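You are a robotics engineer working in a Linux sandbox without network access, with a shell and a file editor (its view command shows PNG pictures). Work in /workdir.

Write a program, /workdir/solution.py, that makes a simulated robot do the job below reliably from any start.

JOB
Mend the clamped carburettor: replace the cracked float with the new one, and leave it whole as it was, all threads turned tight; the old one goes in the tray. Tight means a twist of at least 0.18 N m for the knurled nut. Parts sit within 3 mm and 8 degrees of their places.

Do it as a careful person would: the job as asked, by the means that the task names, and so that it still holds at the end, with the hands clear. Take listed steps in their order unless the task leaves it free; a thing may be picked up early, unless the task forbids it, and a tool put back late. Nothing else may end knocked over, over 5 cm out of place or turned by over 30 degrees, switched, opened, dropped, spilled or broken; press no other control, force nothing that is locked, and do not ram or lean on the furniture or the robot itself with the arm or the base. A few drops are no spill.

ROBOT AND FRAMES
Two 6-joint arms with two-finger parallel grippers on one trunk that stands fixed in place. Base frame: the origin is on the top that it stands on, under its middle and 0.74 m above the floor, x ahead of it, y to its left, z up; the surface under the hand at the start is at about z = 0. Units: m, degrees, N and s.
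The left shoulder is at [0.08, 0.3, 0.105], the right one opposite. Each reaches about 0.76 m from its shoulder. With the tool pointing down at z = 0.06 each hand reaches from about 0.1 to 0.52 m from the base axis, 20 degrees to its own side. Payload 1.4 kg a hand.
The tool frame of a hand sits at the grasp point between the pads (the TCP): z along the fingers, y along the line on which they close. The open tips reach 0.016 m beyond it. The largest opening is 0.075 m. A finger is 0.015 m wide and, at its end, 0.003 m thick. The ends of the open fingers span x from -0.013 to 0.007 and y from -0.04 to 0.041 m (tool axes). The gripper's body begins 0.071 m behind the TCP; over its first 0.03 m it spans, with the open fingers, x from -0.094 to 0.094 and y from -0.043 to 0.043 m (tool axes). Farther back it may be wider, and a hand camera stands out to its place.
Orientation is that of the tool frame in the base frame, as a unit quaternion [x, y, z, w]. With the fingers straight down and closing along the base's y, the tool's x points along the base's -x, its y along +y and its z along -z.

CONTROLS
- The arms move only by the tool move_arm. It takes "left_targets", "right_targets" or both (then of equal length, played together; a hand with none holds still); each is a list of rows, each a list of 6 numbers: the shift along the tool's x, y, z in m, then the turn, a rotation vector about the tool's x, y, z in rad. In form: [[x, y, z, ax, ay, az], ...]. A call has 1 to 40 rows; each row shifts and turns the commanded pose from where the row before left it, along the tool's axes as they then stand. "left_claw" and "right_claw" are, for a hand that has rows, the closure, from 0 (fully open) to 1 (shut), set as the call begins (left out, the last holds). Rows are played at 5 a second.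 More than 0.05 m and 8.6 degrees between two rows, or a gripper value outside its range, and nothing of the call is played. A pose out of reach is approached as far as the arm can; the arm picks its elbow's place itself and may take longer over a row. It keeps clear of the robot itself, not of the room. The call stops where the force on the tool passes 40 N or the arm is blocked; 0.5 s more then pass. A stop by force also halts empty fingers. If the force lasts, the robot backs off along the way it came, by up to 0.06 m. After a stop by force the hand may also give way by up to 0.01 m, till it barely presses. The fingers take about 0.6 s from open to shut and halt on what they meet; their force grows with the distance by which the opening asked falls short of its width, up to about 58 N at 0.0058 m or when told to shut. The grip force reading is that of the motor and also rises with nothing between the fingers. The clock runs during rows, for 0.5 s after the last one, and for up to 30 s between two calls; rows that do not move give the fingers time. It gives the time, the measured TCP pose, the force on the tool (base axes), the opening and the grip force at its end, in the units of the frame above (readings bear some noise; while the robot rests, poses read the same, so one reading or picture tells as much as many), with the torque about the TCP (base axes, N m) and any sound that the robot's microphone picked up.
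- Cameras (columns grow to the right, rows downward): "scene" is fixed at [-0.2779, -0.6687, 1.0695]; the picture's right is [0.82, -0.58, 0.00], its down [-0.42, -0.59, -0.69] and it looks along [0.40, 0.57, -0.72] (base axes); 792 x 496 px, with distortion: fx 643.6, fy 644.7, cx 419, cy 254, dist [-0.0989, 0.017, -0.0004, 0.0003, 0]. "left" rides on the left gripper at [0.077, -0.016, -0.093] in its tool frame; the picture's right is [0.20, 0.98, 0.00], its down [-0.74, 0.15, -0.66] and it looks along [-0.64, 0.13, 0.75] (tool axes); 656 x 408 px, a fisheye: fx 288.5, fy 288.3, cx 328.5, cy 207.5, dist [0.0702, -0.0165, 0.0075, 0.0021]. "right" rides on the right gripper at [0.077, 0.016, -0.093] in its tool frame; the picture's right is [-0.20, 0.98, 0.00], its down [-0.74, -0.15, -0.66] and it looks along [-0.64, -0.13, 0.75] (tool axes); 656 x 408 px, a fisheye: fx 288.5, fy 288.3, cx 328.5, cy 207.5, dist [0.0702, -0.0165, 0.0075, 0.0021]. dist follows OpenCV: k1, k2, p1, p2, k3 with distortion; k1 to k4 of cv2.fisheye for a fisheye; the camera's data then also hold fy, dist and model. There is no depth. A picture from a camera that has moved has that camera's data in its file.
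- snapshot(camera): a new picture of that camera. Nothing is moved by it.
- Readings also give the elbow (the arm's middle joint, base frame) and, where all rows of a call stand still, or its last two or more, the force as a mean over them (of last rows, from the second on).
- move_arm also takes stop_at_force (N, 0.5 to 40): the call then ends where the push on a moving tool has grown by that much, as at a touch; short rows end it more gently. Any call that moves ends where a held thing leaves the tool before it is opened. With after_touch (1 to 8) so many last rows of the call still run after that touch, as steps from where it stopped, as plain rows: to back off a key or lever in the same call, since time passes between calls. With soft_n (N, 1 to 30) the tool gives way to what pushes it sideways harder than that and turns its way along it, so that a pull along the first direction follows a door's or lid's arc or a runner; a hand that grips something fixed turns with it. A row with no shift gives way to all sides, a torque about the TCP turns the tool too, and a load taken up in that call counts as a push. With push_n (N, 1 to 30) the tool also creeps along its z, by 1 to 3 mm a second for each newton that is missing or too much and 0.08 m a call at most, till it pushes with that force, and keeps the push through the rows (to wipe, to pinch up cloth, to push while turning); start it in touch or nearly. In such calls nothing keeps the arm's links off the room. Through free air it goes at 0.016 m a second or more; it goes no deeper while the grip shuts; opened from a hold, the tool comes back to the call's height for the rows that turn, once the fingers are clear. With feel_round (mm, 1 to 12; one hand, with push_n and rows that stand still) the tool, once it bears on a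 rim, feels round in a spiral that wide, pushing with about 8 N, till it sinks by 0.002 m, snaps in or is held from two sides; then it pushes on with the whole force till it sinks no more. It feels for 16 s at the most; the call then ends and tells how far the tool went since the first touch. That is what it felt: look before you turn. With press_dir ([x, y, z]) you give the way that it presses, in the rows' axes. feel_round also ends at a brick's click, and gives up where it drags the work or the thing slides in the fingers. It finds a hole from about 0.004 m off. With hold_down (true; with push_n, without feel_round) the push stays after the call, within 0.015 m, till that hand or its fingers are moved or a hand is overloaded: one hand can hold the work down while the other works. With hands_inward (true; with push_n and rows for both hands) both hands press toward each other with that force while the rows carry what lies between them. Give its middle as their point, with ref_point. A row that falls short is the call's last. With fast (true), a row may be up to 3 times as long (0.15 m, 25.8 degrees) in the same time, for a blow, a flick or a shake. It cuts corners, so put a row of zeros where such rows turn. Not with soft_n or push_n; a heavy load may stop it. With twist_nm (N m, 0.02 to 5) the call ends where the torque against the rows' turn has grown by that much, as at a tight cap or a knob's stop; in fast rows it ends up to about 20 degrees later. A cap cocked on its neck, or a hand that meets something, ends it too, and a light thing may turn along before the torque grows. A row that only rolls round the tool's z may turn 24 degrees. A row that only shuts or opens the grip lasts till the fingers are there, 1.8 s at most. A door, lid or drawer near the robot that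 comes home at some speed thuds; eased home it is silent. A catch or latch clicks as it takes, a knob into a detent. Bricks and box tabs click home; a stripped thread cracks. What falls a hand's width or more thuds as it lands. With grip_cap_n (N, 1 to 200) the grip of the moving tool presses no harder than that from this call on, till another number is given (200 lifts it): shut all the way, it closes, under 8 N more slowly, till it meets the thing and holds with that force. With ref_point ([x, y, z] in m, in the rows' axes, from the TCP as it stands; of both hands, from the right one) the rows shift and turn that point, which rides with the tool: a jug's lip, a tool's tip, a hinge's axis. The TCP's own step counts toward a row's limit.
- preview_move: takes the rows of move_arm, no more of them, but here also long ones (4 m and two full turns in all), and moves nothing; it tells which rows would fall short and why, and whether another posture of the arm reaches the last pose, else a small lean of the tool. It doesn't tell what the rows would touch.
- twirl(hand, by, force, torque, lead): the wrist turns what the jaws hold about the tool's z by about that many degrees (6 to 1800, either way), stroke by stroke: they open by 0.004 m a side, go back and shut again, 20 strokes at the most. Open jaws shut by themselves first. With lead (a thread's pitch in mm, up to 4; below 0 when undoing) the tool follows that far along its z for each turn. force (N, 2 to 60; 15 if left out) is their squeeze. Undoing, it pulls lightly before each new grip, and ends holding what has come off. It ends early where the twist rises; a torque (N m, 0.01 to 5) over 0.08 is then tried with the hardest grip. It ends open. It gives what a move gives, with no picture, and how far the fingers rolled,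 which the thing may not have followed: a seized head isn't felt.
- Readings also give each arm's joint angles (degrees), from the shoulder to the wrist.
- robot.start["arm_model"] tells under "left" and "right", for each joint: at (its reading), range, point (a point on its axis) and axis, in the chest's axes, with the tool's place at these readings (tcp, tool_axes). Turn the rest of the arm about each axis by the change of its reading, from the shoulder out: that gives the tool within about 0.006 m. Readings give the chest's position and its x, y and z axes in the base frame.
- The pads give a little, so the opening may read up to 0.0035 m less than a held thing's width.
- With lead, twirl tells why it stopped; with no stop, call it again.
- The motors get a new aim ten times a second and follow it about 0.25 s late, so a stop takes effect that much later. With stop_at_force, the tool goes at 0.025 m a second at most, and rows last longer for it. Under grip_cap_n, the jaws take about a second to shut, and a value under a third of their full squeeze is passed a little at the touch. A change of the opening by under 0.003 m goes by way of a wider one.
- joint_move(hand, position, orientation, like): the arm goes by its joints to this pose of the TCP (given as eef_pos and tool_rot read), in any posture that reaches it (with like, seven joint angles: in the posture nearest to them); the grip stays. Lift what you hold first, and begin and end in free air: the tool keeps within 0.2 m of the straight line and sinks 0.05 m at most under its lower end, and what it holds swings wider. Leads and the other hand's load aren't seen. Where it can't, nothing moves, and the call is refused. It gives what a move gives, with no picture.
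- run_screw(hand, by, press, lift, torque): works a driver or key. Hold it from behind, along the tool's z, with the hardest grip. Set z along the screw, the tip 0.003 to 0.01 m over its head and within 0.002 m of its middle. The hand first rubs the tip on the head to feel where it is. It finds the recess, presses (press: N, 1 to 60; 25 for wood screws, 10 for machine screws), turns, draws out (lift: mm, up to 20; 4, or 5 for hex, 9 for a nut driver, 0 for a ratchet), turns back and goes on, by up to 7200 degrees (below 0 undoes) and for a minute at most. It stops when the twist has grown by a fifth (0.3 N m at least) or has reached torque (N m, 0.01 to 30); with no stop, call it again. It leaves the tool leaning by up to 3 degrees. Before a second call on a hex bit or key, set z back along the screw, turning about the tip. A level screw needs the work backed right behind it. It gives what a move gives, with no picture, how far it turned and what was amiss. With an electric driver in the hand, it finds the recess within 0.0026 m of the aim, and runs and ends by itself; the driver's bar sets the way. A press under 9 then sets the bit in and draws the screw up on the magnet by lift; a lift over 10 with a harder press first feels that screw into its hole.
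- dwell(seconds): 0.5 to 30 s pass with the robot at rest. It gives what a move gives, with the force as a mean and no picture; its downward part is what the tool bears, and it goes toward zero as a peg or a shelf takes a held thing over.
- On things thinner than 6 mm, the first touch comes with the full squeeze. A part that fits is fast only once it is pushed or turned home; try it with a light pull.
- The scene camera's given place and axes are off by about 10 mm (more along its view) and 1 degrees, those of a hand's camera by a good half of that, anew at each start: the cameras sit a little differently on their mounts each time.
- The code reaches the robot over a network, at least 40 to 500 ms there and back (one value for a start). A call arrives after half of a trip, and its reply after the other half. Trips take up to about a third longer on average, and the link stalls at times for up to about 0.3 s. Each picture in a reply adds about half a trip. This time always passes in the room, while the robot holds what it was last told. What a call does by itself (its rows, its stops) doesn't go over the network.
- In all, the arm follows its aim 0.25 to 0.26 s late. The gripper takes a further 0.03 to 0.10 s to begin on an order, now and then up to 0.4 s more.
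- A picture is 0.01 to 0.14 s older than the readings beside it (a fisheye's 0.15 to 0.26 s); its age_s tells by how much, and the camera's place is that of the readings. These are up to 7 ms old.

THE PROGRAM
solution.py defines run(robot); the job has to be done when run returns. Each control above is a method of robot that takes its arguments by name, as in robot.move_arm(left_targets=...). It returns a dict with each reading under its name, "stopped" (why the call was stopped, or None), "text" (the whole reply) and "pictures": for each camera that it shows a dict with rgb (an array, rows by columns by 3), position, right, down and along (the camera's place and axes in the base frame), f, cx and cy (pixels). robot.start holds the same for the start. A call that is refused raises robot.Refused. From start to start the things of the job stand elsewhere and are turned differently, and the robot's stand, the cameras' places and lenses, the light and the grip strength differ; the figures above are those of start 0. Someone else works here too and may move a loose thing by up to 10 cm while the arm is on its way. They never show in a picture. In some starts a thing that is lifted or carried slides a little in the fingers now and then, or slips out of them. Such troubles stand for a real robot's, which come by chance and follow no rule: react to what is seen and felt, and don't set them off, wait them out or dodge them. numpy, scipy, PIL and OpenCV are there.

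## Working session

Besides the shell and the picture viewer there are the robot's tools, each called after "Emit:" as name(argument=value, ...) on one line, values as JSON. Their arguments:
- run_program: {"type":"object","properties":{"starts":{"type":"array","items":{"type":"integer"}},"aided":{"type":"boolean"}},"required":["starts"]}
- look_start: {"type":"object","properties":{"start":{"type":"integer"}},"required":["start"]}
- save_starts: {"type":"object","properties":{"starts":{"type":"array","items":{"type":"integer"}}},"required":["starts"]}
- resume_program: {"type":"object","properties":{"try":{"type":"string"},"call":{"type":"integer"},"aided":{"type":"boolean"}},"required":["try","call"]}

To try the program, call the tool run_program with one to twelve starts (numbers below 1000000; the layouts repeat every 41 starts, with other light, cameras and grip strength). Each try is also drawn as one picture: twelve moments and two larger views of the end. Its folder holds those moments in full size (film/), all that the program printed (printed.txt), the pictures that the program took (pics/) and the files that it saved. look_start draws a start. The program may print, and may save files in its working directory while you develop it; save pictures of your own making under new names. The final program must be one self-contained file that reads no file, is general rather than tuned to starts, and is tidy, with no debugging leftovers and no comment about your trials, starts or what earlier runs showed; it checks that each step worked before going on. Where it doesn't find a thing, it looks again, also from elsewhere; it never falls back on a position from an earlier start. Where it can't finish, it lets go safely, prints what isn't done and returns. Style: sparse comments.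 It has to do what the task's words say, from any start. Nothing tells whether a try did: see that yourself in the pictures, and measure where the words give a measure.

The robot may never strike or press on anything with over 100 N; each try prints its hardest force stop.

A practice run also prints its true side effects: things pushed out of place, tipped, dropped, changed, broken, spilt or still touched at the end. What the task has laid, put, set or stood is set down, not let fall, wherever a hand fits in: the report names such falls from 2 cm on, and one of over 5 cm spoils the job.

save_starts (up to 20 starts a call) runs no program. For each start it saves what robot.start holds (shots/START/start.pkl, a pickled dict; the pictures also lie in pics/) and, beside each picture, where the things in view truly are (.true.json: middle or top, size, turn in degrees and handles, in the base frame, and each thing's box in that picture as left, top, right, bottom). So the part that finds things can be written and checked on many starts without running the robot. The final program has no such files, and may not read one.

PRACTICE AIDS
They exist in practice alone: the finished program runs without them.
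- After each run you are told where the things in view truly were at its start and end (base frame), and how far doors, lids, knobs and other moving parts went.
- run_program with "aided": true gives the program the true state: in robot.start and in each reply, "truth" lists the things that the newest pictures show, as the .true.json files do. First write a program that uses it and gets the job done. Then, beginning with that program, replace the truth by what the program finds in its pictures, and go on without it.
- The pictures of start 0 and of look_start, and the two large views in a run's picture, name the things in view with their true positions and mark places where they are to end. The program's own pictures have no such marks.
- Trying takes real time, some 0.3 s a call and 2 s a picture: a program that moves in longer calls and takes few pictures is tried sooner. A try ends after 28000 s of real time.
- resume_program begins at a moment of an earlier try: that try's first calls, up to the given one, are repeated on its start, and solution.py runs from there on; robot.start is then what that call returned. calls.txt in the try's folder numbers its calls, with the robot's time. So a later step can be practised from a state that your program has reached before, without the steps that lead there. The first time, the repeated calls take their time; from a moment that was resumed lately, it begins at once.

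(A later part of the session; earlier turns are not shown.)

View /tmp/m1.png

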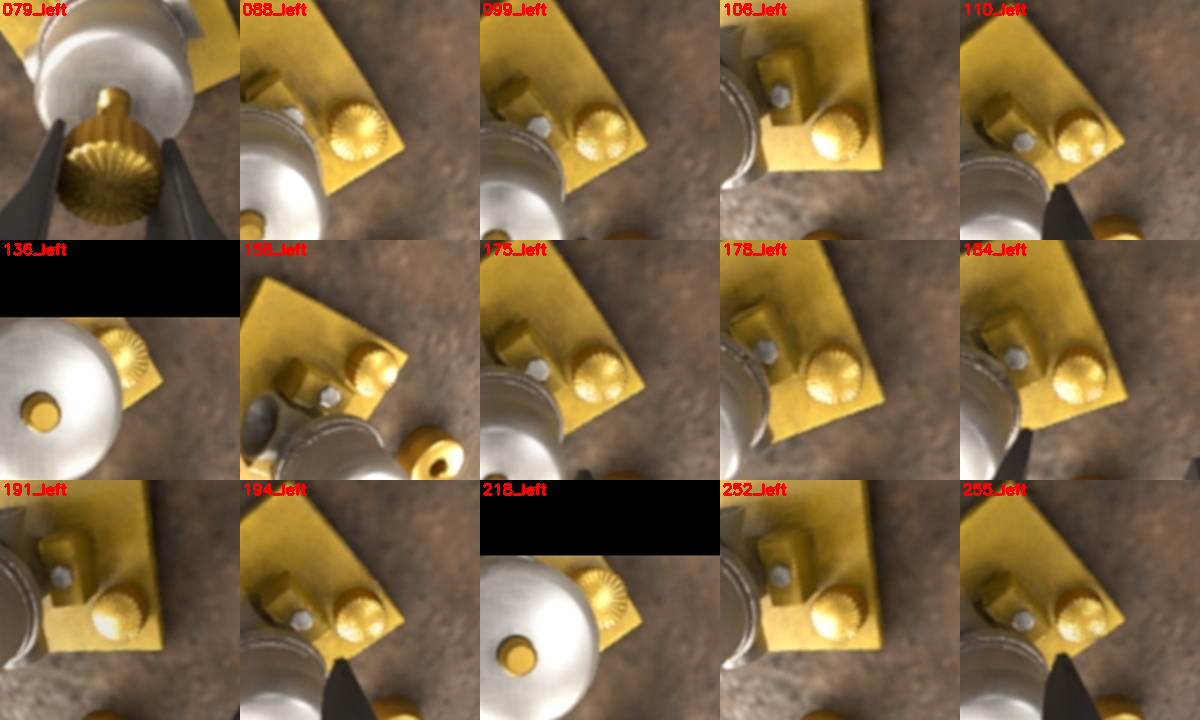

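View /tmp/m2.png

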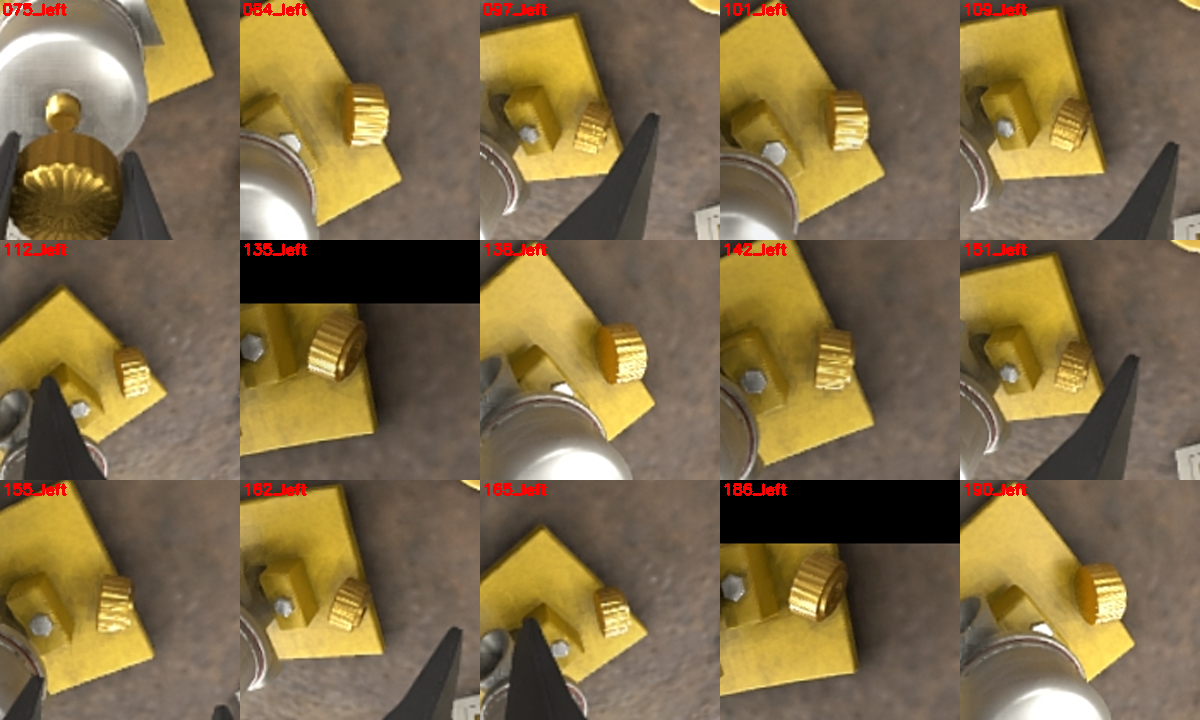

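```bash
cd /workdir; sed -n 146,343p solution.py
```

```text
# ---------------------------------------------------------------- pictures

def sample(image, uv):
    uv = np.asarray(uv, np.float32)
    return cv2.remap(image, uv[..., 0], uv[..., 1], cv2.INTER_LINEAR, borderMode=cv2.BORDER_REPLICATE)


class View:
    """A picture with its lens, its place (T) and a few colour channels."""

    def __init__(self, picture):
        rgb = np.asarray(picture['rgb'])[..., :3].astype(np.float32)
        self.size = np.array(rgb.shape[1::-1])
        self.f = np.array([picture['f'], picture.get('fy', picture['f'])])
        self.centre = np.array([picture['cx'], picture['cy']])
        self.k = np.array(picture.get('dist', np.zeros(5)), float)
        self.fisheye = picture.get('model') == 'fisheye'
        axes = np.array([picture['right'], picture['down'], picture['along']]).T
        self.T = pose(Rotation.from_matrix(axes).as_matrix(), picture['position'])
        self.picture, self.rgb = picture, rgb
        r, g, b = np.moveaxis(rgb, 2, 0)
        total = r + g + b + 30
        self.channels = {'colour': rgb * 0.6, 'yellow': (r + g) / 2 - b, 'red': r - g, 'light': total / 3,
                         'gold': 300 * (g - b) / total, 'scarlet': 300 * (r + b - 2 * g) / total,
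                         'pale': 60 * np.log(b + 25), 'dark': -60 * np.log(np.maximum(1.3 * r - 0.3 * b, 0) + 25)}
        self.hidden = np.zeros(rgb.shape[:2], np.uint8)

    def halved(self):
        view = View({**self.picture, 'rgb': cv2.pyrDown(self.rgb)})
        view.f, view.centre, view.T, view.hidden = self.f / 2, self.centre / 2, self.T, self.hidden[::2, ::2].copy()
        return view

    def project(self, P):
        P, k = np.asarray(P, float), self.k
        if self.fisheye:
            r = np.hypot(P[..., 0], P[..., 1]) + 1e-12
            t = np.minimum(np.arctan2(r, P[..., 2]), 1.6)
            u = t * t
            xy = P[..., :2] * (t * (1 + u * (k[0] + u * (k[1] + u * (k[2] + u * k[3])))) / r)[..., None]
        else:
            depth = np.maximum(P[..., 2], 1e-3)
            x, y = P[..., 0] / depth, P[..., 1] / depth
            u = np.minimum(x * x + y * y, 2.0)
            g = 1 + u * (k[0] + u * (k[1] + u * k[4]))
            xy = np.stack([x * g + 2 * k[2] * x * y + k[3] * (u + 2 * x * x),
                           y * g + k[2] * (u + 2 * y * y) + 2 * k[3] * x * y], -1)
        return np.clip(xy * self.f + self.centre, -4000, 4000)

    def pixels(self, T, P):
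        return self.project(apply(T, P))

    def rays(self, uv):
        uv = np.asarray(uv, float).reshape(-1, 1, 2)
        K = np.array([[self.f[0], 0, self.centre[0]], [0, self.f[1], self.centre[1]], [0, 0, 1]])
        undistort = cv2.fisheye.undistortPoints if self.fisheye else cv2.undistortPoints
        xy = undistort(uv, K, self.k).reshape(-1, 2)
        return unit(np.c_[xy, np.ones(len(xy))])

    def shows(self, uv, mask=None):
        mask = self.hidden if mask is None else mask
        ij = np.round(uv).astype(int)
        inside = ((ij > 3) & (ij < self.size - 4)).all(-1)
        if self.fisheye:
            inside &= np.linalg.norm((uv - self.centre) / self.f, axis=-1) < 1.15
        ij = np.clip(ij, 0, self.size - 1)
        return inside & (mask[ij[..., 1], ij[..., 0]] == 0)

    def points(self, mask):
        uv = np.argwhere(mask)[:, ::-1]
        return uv[self.shows(uv)]

    def level(self, channel, uv, percent=50):
        return np.percentile(self.channels[channel][uv[:, 1], uv[:, 0]], percent)

    def corners(self, T, solid):
        C = apply(T, solid)
        flat = C[:, :2] / np.maximum(C[:, 2:], 5 * MM)
        return solid[cv2.convexHull((flat * 1000).astype(np.float32), returnPoints=False)[:, 0]]

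    def trace(self, T, corners, step=2.5, closed=True):
        """Evenly spaced points along a polyline, with their normals in the picture."""
        if closed:
            corners = np.vstack([corners, corners[:1]])
        s = np.r_[0, np.cumsum(np.linalg.norm(np.diff(self.pixels(T, corners), axis=0), axis=1))]
        u = np.arange(min(step, s[-1]) / 2, s[-1] + 1e-9, step)
        before, P, after = (np.stack([np.interp(u + o, s, c) for c in corners.T], 1) for o in (-1, 0, 1))
        t = unit(self.pixels(T, after) - self.pixels(T, before))
        return P, np.c_[t[:, 1], -t[:, 0]]

    def outline(self, T, solid, step=2.5):
        return self.trace(T, self.corners(T, solid), step)

    def cover(self, mask, T, solid, grow=2):
        polygon = [np.round(self.pixels(T, self.outline(T, solid, 4)[0])).astype(np.int32)]
        cv2.fillPoly(mask, polygon, 1)
        if grow:
            cv2.polylines(mask, polygon, True, 1, 2 * grow)
        return mask

    def edges(self, channel, uv, normal, reach):
        """Offset and strength of the best edge along each normal; one-valued channels must fall outward."""
        d = np.arange(-reach - 2, reach + 2.01, 0.5)
        across = normal[:, ::-1] * [1, -1]
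        along = uv[:, None] + normal[:, None] * d[:, None]
        profile = sum(sample(self.channels[channel], along + across[:, None] * o) for o in (-1, 0, 1)) / 3
        g, d = profile[:, :-3] - profile[:, 3:], (d[:-3] + d[3:]) / 2
        g = np.linalg.norm(g, axis=2) if g.ndim == 3 else np.maximum(g, 0)
        peak = (g[:, 1:-1] >= g[:, :-2]) & (g[:, 1:-1] > g[:, 2:])
        score = np.sqrt(g[:, 1:-1]) * peak * np.exp(-0.5 * (d[1:-1] / (0.9 * reach)) ** 2)
        rows, i = np.arange(len(uv)), score.argmax(1) + 1
        left, mid, right = g[rows, i - 1], g[rows, i], g[rows, i + 1]
        offset = d[i] + 0.25 * (left - right) / np.minimum(left - 2 * mid + right, -1e-6)
        found = score.max(1) > 0
        return np.where(found, offset, 0), np.where(found, mid, 0)

    def contrast(self, channel, inside, outside):
        key = channel + ' blurred'
        if key not in self.channels:
            self.channels[key] = cv2.GaussianBlur(self.channels[channel], (0, 0), 1.0)
        g = sample(self.channels[key], inside) - sample(self.channels[key], outside)
        return np.linalg.norm(g, axis=2) if g.ndim == 3 else g

    def agreement(self, uv, normal):
        """How well the picture's edges, of whatever contrast, run across these normals; from -1 to 1."""
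        if 'slant' not in self.channels:
            smooth = cv2.GaussianBlur(self.rgb, (0, 0), 0.8)
            g = cv2.Sobel(smooth, -1, 1, 0) + 1j * cv2.Sobel(smooth, -1, 0, 1)
            slant = (g * g).sum(2) / ((np.abs(g) ** 2).sum(2) + 40 ** 2)
            self.channels['slant'] = cv2.GaussianBlur(np.dstack([slant.real, slant.imag]).astype(np.float32), (0, 0), 1.2)
        x, y = normal.T
        return (sample(self.channels['slant'], uv) * np.c_[x * x - y * y, 2 * x * y]).sum(-1)

    def roughness(self, uv):
        return self.contrast('colour', uv - 2 * np.eye(2)[:, None], uv + 2 * np.eye(2)[:, None]).max(0)


class Fit:
    """Pose (T, in the camera's frame) at which a model's edges lie on those of a picture."""

    def __init__(self, view, model, guess, spread, search=0, reaches=(6, 4, 3, 2, 2)):
        self.view, self.model, self.T = view, model, guess
        self.support, self.shares, self.count, self.contrast = 0.0, [], 0, 0.0
        prior = 1 / np.asarray(spread) ** 2
        if search:
            self.slide(search)
        for reach in reaches:
            edges = self.visible()
            if sum(len(e[0]) for e in edges) < 12:
                return
            self.refine(edges, guess, prior, reach)

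    def visible(self):
        edges = []
        for P, normal, channel, mask in self.model(self.view, self.T):
            keep = self.view.shows(self.view.pixels(self.T, P), mask)
            edges.append((P[keep], normal[keep], channel))
        return edges

    def slide(self, radius):
        steps = np.arange(-radius, radius + 0.1, 1.5)
        shifts = np.stack(np.meshgrid(steps, steps), -1).reshape(-1, 1, 2)
        edges = [(self.view.pixels(self.T, P), n, c) for P, n, c in self.visible() if len(P)]
        if not edges:
            return
        score = sum(np.clip(self.view.contrast(c, uv + shifts - 1.5 * n, uv + shifts + 1.5 * n), 0, 20).sum(1)
                    for uv, n, c in edges)
        score *= 1 - 0.15 * (shifts[:, 0] ** 2).sum(1) / radius ** 2
        uv = np.vstack([e[0] for e in edges])
        self.contrast = score.max() / max(len(uv), 25)
        before, after = self.view.rays([uv.mean(0), uv.mean(0) + shifts[score.argmax(), 0]])
        self.T = pose(rot(np.cross(before, after))) @ self.T

    def refine(self, edges, guess, prior, reach):
        view = self.view
        found = [view.edges(c, view.pixels(self.T, P), n, reach) for P, n, c in edges if len(P)]
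        offset, strength = (np.concatenate(a) for a in zip(*found))
        P, normal = np.vstack([e[0] for e in edges]), np.vstack([e[1] for e in edges])
        target = view.pixels(self.T, P) + normal * offset[:, None]

        def miss(T):
            return ((view.pixels(T, P) - target) * normal).sum(1)

        for _ in range(3):
            r = miss(self.T)
            J = np.array([miss(nudge(self.T, e * 1e-5)) - r for e in np.eye(6)]) / 1e-5
            weight = np.clip(strength / 12, 0, 1) / (1 + (r / (0.25 * reach)) ** 2)
            pull = J * weight @ r + prior * difference(guess, self.T)
            self.T = nudge(self.T, -np.linalg.solve(J * weight @ J.T + np.diag(prior), pull))
        hit = (np.abs(miss(self.T)) < 0.8) & (strength > 4)
        groups = np.split(hit, np.cumsum([len(e[0]) for e in edges])[:-1])
        self.shares = [g.mean() if len(g) else 0.0 for g in groups]
        self.support, self.count = hit.mean(), len(hit)


def best(fits):
    return max(fits, key=lambda fit: fit.support)
```

```bash
cd /workdir; sed -n 344,640p solution.py; ls dev
```

```text
# ---------------------------------------------------------------- shapes

# A finger's silhouette in mm: along the tool's x, outward from the pad, along the tool's z.
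FINGER_BACK = np.array([(6.8, 1.8, 14), (6.7, 2.7, 10), (6.9, 4.3, 0), (7, 5.3, -6), (7.2, 6.2, -12),
                        (7.6, 10.8, -24), (8, 16.3, -38), (7.1, 22.8, -52)]) * MM
FINGER_PAD = np.array([(-49.5, 0.6, -42), (-41.8, 0.8, -29), (-31.7, 0.3, -17), (-23.6, -0.1, -7),
                       (-17.5, -0.4, 1), (-11.3, -0.4, 8), (-7.3, -0.3, 13)]) * MM
FINGER_TIP = np.array([(5.8, 0.4, 16), (5.8, 2, 16)]) * MM
FINGER_ROOT = np.array([(8, 26, -70), (8, 0, -70), (-75, 0, -70), (-75, 20, -70)]) * MM
RAIL = np.array([(0.8, -25, -69.4), (0.8, -7, -69.4)]) * MM
TIP = 0.016
TIP_CORNERS = np.array([(-7, 0, 15), (7, 0, 16)]) * MM
OPEN = 0.075


def finger(points, side, width):
    return points * [1, side, 1] + [0, side * width / 2, 0]


def gripper_model(width, far):
    """Edges of both fingers; far is the side (+1 or -1 along y) of the one farther from the camera."""
    def model(view, T):
        lines = [(finger(FINGER_BACK, s, width), s, 3) for s in (-1, 1)]
        lines += [(finger(FINGER_TIP, s, width), s, 0.6) for s in (-1, 1)]
        lines += [(finger(FINGER_PAD, s, width), s, 3) for s in (-1, 1) if s == far or width > 0.06]
        if width > 0.07:
            lines.append((finger(RAIL, far, 0), far, 5))
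        return [(*view.trace(T, P[::s], step, closed=False), 'dark', None) for P, s, step in lines]
    return model


def cover_fingers(view, T, width):
    solid = np.vstack([FINGER_BACK, FINGER_BACK * [1, 0, 1], FINGER_PAD, FINGER_TIP, FINGER_ROOT])
    for side in (-1, 1):
        for piece in (solid[:, 2] > -0.013, solid[:, 2] < -0.005):
            view.cover(view.hidden, T, finger(solid[piece], side, width))
    view.cover(view.hidden, T, box(16, 130, -100, -63))


# ---------------------------------------------------------------- searching

def frame(length, width, height, margin):
    """Pairs of points just inside and just outside a level rectangle (mm)."""
    t = np.linspace(-0.8, 0.8, 6)
    sides = [(np.c_[t, np.full(6, s)], (0, s)) for s in (-1, 1)] + [(np.c_[np.full(6, s), t], (s, 0)) for s in (-1, 1)]
    return [np.vstack([np.c_[p * [length / 2, width / 2] + np.multiply(n, way * margin), np.full(6, height)]
                       for p, n in sides]) * MM for way in (-1, 1)]


def ring(radius, near, far, margin):
    """Such pairs round a drum that is seen from +x, with the heights of its near and far outline."""
    a = np.linspace(0, 2 * np.pi, 14, endpoint=False)
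    z = far + (near - far) * np.clip(0.5 + 2 * np.cos(a), 0, 1)
    return [np.c_[r * np.cos(a), r * np.sin(a), z] * MM for r in (radius - margin, radius + margin)]


def grid(centre, half, step):
    x, y = (c + np.arange(-h, h + 1e-9, step) for c, h in zip(centre, np.broadcast_to(half, 2)))
    return np.stack(np.meshgrid(x, y), -1).reshape(-1, 2)


def likeness(view, pattern, xy, yaw, floor):
    """How well a pattern of contrasts shows at each of many places on a floor, from -1 to 1."""
    if yaw is None:
        yaw = np.arctan2(*(view.T[:2, 3] - xy).T[::-1])
    turn = np.exp(1j * np.broadcast_to(yaw, len(xy)))[:, None]
    score = 0
    for channel, full, weight, pair in pattern:
        pixels = []
        for P in pair:
            flat = (P[:, 0] + 1j * P[:, 1]) * turn + (xy[:, :1] + 1j * xy[:, 1:])
            z = np.broadcast_to(P[:, 2] + floor, flat.shape)
            pixels.append(view.pixels(inv(view.T), np.dstack([flat.real, flat.imag, z])))
        seen = view.shows(pixels[0]) & view.shows(pixels[1])
        score += weight * (np.clip(view.contrast(channel, *pixels) / full, -1, 1) * seen).mean(1)
    return score


def sweep(view, pattern, places, yaws=(None,), count=3, floor=0.0):
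    """The best few (score, pose) of a pattern among the places."""
    chunks = np.array_split(places, 1 + len(places) // 4000)
    score = np.array([np.concatenate([likeness(view, pattern, xy, yaw, floor) for xy in chunks]) for yaw in yaws])
    top, which, found = score.max(0), score.argmax(0), []
    for _ in range(count):
        i = top.argmax()
        found.append((top[i], upright(places[i], floor, yaws[which[i]] or 0)))
        top[np.linalg.norm(places - places[i], axis=1) < 0.025] = -1
    return found


def distinct(found, least, apart):
    """Of some (score, place), those with more than some score that have no better one close by."""
    kept = []
    for score, place in sorted(found, key=lambda f: -f[0]):
        if score > least and all(dist(place, other) > apart for _, other in kept):
            kept.append((score, place))
    return kept


def likeliest(found, least):
    """The places of the best two among some (score, pose)."""
    return [xy for _, xy in distinct([(score, T[:2, 3]) for score, T in found], least, 0.05)[:2]]


def on_leaflet(pair, x, y):
    return [apply(pose(rot([60 * DEG, 0, 0]), UP * 8 * MM), P + [x * MM, y * MM, 0]) for P in pair]


LEAFLET = np.array([(x, y, z) for x in (-210, 210) for y, z in ((-3, 0), (145, 265), (190, 0))]) * MM
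LEAFLET_PATTERN = [('pale', 25, 0.5, on_leaflet(frame(420, 290, 0, 9), 0, 145)),
                   ('gold', 60, 0.25, on_leaflet(frame(122, 98, 0, 8), 135, 59)),
                   ('pale', 60, 0.25, on_leaflet(frame(122, 98, 0, 8), 135, 59)[::-1])]
PLATE_PATTERN = [('gold', 30, 1, frame(120, 100, 5, 9))]
TRAY_PATTERN = [('scarlet', 40, 1, frame(110, 90, 12, 12))]
BENCH = (0.24, 0.0), (0.22, 0.46)
TRAY = np.vstack([box(110, 80, 0, 24), box(100, 90, 0, 24), box(107, 87, 0, 24)])
TRAY_FLOOR = 0.004
GASKET = 0.066
STUD_TOP = 0.106
BODY = np.vstack([lathe((29, 58), (29, 68)), box(44, 80, 20, 52)])


def tray_model(view, T):
    return [(*view.outline(T, TRAY), 'red', None)]


# Ways in which the top of a fallen part may point.
SIDEWAYS = [pointing(yaw) for yaw in np.arange(0, 360, 30) * DEG]
ANY_WAY = [UP, -UP] + [pointing(yaw, lean * DEG) for lean in (16, 34, 90, 146, 164) for yaw in np.arange(0, 360, 45) * DEG]
LOOSE = [8 * MM] * 3 + [8 * DEG] * 2 + [1e-4]


class Part:
    """A round loose part; its frame stands at the middle of its underside."""

    def __init__(self, name, profile, holes, rims, pattern, finish, seat, play, bar=0.53):
        self.name, self.pattern, self.finish, self.bar = name, pattern, finish, bar
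        self.solid = lathe(*profile)
        self.radius, self.height = self.solid[:, [0, 2]].max(0)
        self.opening = min(2 * self.radius + 0.028, OPEN)
        self.holes = [lathe(hole) for hole in holes]
        self.rims = [(lathe((r, z)), least, most) for r, z, least, most in rims]
        self.blind = len(holes) == 1
        self.reversible = not self.blind and holes[0][0] == holes[1][0]
        self.seat, self.play = seat * MM, play * MM
        self.place, self.lift = None, 0.0
        self.fallen, self.duds, self.leniency = False, [], 0.0

    def lose(self, near):
        self.place, self.fallen = np.array(near[:2]), True

    def centre(self, T):
        return apply(T, UP * self.height / 2)

    def footing(self, T):
        return apply(T, self.solid)[:, 2].min()

    def posed(self, centre, axis):
        R = rot(UP * np.arctan2(axis[1], axis[0])) @ rot([0, angle(axis, UP), 0])
        return pose(R, centre - axis * self.height / 2)

    def silhouette(self, view, T):
        return [(*view.outline(T, self.solid, 2), 'colour', None)]

    def model(self, view, T):
        facing = unit(inv(T)[:3, 3] - UP * self.height / 2)[2]
        holes = [hole for hole in self.holes if facing * np.sign(hole[0, 2] - self.height / 2) > 0.3]
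        return self.silhouette(view, T) + [(*view.outline(T, hole, 1.5), 'colour', None) for hole in holes]

    def features(self, view, T):
        """The model with the rims of the part's ends, which stand out more from the bench than its sides do."""
        facing = unit(inv(T)[:3, 3] - UP * self.height / 2)[2]
        return self.model(view, T) + [(*view.outline(T, rim, 1.5), 'colour', None)
                                      for rim, least, most in self.rims if least <= facing <= most]

    def merit(self, fit):
        """How well a fit's edges show, less what speaks against it in the colour, grain and shine of what it outlines."""
        view, (*tints, grain, shine) = fit.view, self.finish
        area = view.cover(np.zeros_like(view.hidden), fit.T, self.solid, 0)
        inner, near, far = (morph(area, np.ones((n, n), np.uint8))
                            for morph, n in ((cv2.erode, 5), (cv2.dilate, 5), (cv2.dilate, 13)))
        inside, around = view.points(inner), view.points(far > near)
        edges = [(view.pixels(fit.T, P)[None], normal) for P, normal, _ in fit.visible() if len(P)]
        if min(len(inside), len(around)) < 20 or fit.count < 25 or not edges:
            return 0.0
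        agreement = [view.agreement(*edge).mean() for edge in edges]
        shown = 0.35 * (fit.support + np.mean(agreement)) + 0.15 * (fit.shares[0] + agreement[0])
        tint = np.abs(np.subtract([view.level(channel, inside) for channel in ('gold', 'scarlet')], tints))
        dull, bright = view.level('light', inside, (10, 90)) + 5
        faults = [*(tint - [7, 20]) / 60, (np.percentile(view.roughness(inside), 40) - grain) / 30,
                  0.7 * (shine - np.log(bright / dull)), (view.level('gold', around) - 30) / 100 * (tints[0] > 35),
                  0.25 * (1 - fit.count / sum(len(edge[0]) for edge in fit.model(view, fit.T)))]
        return shown - np.maximum(faults, 0).sum()

    def candidates(self, view, places):
        """Likely (score, centre) of the part standing at some places."""
        return [(score, self.centre(T)) for score, T in sweep(view, self.pattern, places, count=4) if score > 0.4]

    def strays(self, view, places, stride):
        """Likely (score, centre) of the fallen part, from how its edges and colour show round some places."""
        tints = cv2.blur(np.dstack([view.channels['gold'], view.channels['scarlet']]), (5, 5))
        window = np.pad(grid((0, 0), stride / 2, stride / 16), ((0, 0), (0, 1)))[:, None]
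        world, found = inv(view.T), []
        for xy in places:
            for axis in [UP, -UP] + SIDEWAYS:
                centre = np.r_[xy, self.height / 2 if axis[2] ** 2 > 0.5 else self.radius]
                T = world @ self.posed(centre, axis)
                P, normal = (np.vstack(a)[::2] for a in list(zip(*self.features(view, T)))[:2])
                middles = view.pixels(world, centre + window)
                spokes = view.pixels(T, P) - view.pixels(world, centre)
                seen = view.shows(middles + spokes)
                score = (view.agreement(middles + spokes, normal) * seen).sum(1) / np.maximum(seen.sum(1), 0.8 * len(P))
                tint = np.abs(np.median(sample(tints, middles + spokes[::4] * 0.67), 1) - self.finish[:2])
                score -= np.maximum(tint - [10, 20], 0).sum(1) / 100
                found.append((score.max(), centre + window[score.argmax(), 0]))
        return distinct(found, 0.25, 0.025)[:4]

    def fit(self, view, centre, axis, *options):
        standing, lying = [0.02, 0.02, 0.006, 0.7 * DEG, 0.7 * DEG], [0.006, 0.02, 0.02, 10 * DEG, 1.5 * DEG]
        spread = (standing if abs(axis[2]) > 0.5 else lying) + [1e-4]
        return Fit(view, self.features, inv(view.T) @ self.posed(centre, axis), spread, *options)

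    def fits(self, view, centre):
        """Fits of the part round a likely centre: upright, or also upside down and on its side once it has fallen."""
        ray = centre - view.T[:3, 3]
        ray /= ray[2]
        standing, lying = (centre + ray * (z - centre[2]) for z in (self.height / 2, self.radius))
        starts = [(standing, UP)]
        if self.fallen:
            sides = sorted(SIDEWAYS, key=lambda axis: -self.fit(view, lying, axis, 9, ()).contrast)
            starts += [(standing, -UP)] + [(lying, axis) for axis in sides[:4]]
        for start, axis in starts:
            yield best(self.fit(view, start + ray * z * MM, axis, 7 if self.fallen else 4) for z in (0, 6, -6, 12, -12))

    def loose_fits(self, view, centres):
        """Fits of the part leaning any way, round some likely centres."""
        rough = [Fit(view, self.features, inv(view.T) @ self.posed(centre, axis), LOOSE, 12, (4,))
                 for centre in centres for axis in ANY_WAY]
        for start in sorted(rough, key=lambda fit: -fit.support)[:8]:
            yield best(Fit(view, self.features, farther(start.T, factor), LOOSE, 3) for factor in (0.94, 1, 1.06))

    def top(self, view, T):
        """Which way the top of a fitted part points; only its dark hole tells the ends of a blind nut apart."""
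        axis, centre = T[:3, 2], self.centre(T)
        facing = axis @ unit(view.T[:3, 3] - centre)
        if self.blind and abs(facing) > 0.3:
            face = inv(view.T) @ self.posed(centre, axis * np.sign(facing)) @ pose(None, UP * self.height)
            shifts = np.pad(grid((0, 0), 2 * MM, 0.5 * MM), ((0, 0), (0, 1)))[:, None]
            core, lip, rim = (np.log(1 + sample(view.channels['light'], view.pixels(face, lathe((r, 0)) + shifts)))
                              for r in (3.7, 5.4, 7.1))
            step = np.median(lip - core - np.maximum(rim - lip, 0), axis=1).max()
            return axis * np.sign(facing) * (-1 if step > (0.22 if abs(axis[2]) > 0.5 else 0.05) else 1)
        if self.blind or self.reversible:
            return axis * np.sign(axis[2] or 1)
        return axis


def make_parts():
    knob = (10.1, 0), (12.55, 2.5), (12.55, 14.5), (12.3, 14.9)
    bell = (25.9, 0), (25.9, 1), (25, 29), (23.5, 32.5), (20, 34)
    drum = (17.5, 0), (19.3, 0.7), (20, 2.5), (20.5, 11), (20, 19.5), (19.3, 21.3), (17.5, 22)
    bore = (7, 0.7), (7, 21.3)
    nut = Part('nut', knob, [(4.75, 0)], [(12.55, 1.8, -1, -0.3), (12.5, 14.9, 0.3, 1)],
               [('gold', 30, 1, ring(12.5, 1, 14, 3))], finish=(60, -35, 40, 0.5), seat=100, play=0.03)
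    cup = Part('cup', bell, [(23.8, 0), (5.2, 34)], [(26.1, 0, -1, -0.3), (5.2, 32.5, -1, -0.8), (23.8, 32.5, 0.3, 1)],
               [('pale', 30, 0.6, ring(24, 30, 33, 5)), ('pale', 40, 0.4, ring(6, 34, 34, 4)[::-1])],
               finish=(6, -2, 20, 0.5), seat=66, play=0.1)
    old = Part('cracked float', drum, bore, [],
               [('dark', 12, 0.4, ring(20, 1, 20, 4)), ('light', 25, 0.6, ring(8, 22, 22, 5)[::-1])],
               finish=(26, -6, 8, 0), seat=66, play=0.4, bar=0.43)
    new = Part('new float', drum, bore, [], [('gold', 30, 1, ring(20, 1, 20, 4))],
               finish=(61, -32, 35, 0.5), seat=66, play=0.4)
    return nut, cup, old, new


def carburettor_model(mounted):
    """Edges of the carburettor with these parts on it (float, cup, nut), from the top down."""
    stud = (4.7, 104.7), (3.4, 106)
    raised = [part.solid + UP * (part.seat + part.lift) for part in mounted]
    gasket = lathe((26.3, 66)), 'red'
    layers = [lambda: [(lathe((5.6, 66), (5.6, 94), *stud), 'yellow'), gasket],
              lambda: [(lathe((5.6, 88), (5.6, 94), *stud), 'colour'), (raised[0], None), gasket],
              lambda: [(lathe((4.7, 100), *stud), 'yellow'), (raised[1], 'colour')],
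              lambda: [(raised[2], 'yellow'), (raised[1], 'colour')]][len(mounted)]()
    layers += [(BODY, None), (box(120, 100, 0, 8), 'yellow')]

    def model(view, T):
        mask, edges = view.hidden.copy(), []
        for solid, channel in layers:
            if channel:
                edges.append((*view.outline(T, solid, 2), channel, mask.copy()))
            view.cover(mask, T, solid)
        return edges
    return model


# ---------------------------------------------------------------- arms
__pycache__
a1.py
an2.py
an3.py
build.sh
built.py
core.py
dev1.py
dims.py
e2.py
e3.py
e4.py
ed.py
fallback1.py
final.sh
fing.pkl
fing2.pkl
fingers.py
fingers2.py
harness.py
kin0.py
lint.py
m1.py
mkset.py
mont.py
mp.py
old_follow.txt
shapes0.py
solution_v34.py
solution_v35.py
src_v18
src_v22
src_v25
src_v26
src_v30
src_v31
src_v32
src_v33
src_v34
src_v35
st.py
state.pkl
state2.pkl
sum.sh
t1.py
t10.py
t11.py
t12.py
t13.py
t14.py
t15.py
t16.py
t17.py
t18.py
t19.py
t2.py
t20.py
t21.py
t22.py
t23.py
t24.py
t25.py
t26.py
t27.py
t28.py
t29.py
t3.py
t30.py
t31.py
t32.py
t33.py
t34.py
t35.py
t36.py
t37.py
t38.py
t39.py
t4.py
t40.py
t41.py
t42.py
t43.py
t44.py
t45.py
t46.py
t47.py
t48.py
t5.py
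t50.py
t51.py
t6.py
t7.py
t8.py
t9.py
tr.sh
u1.py
u2.py
u3.py
u4.py
vf.py
vg.py
vh.py
vis0.py
x1.py
x2.py
x3.py
x4.py
```

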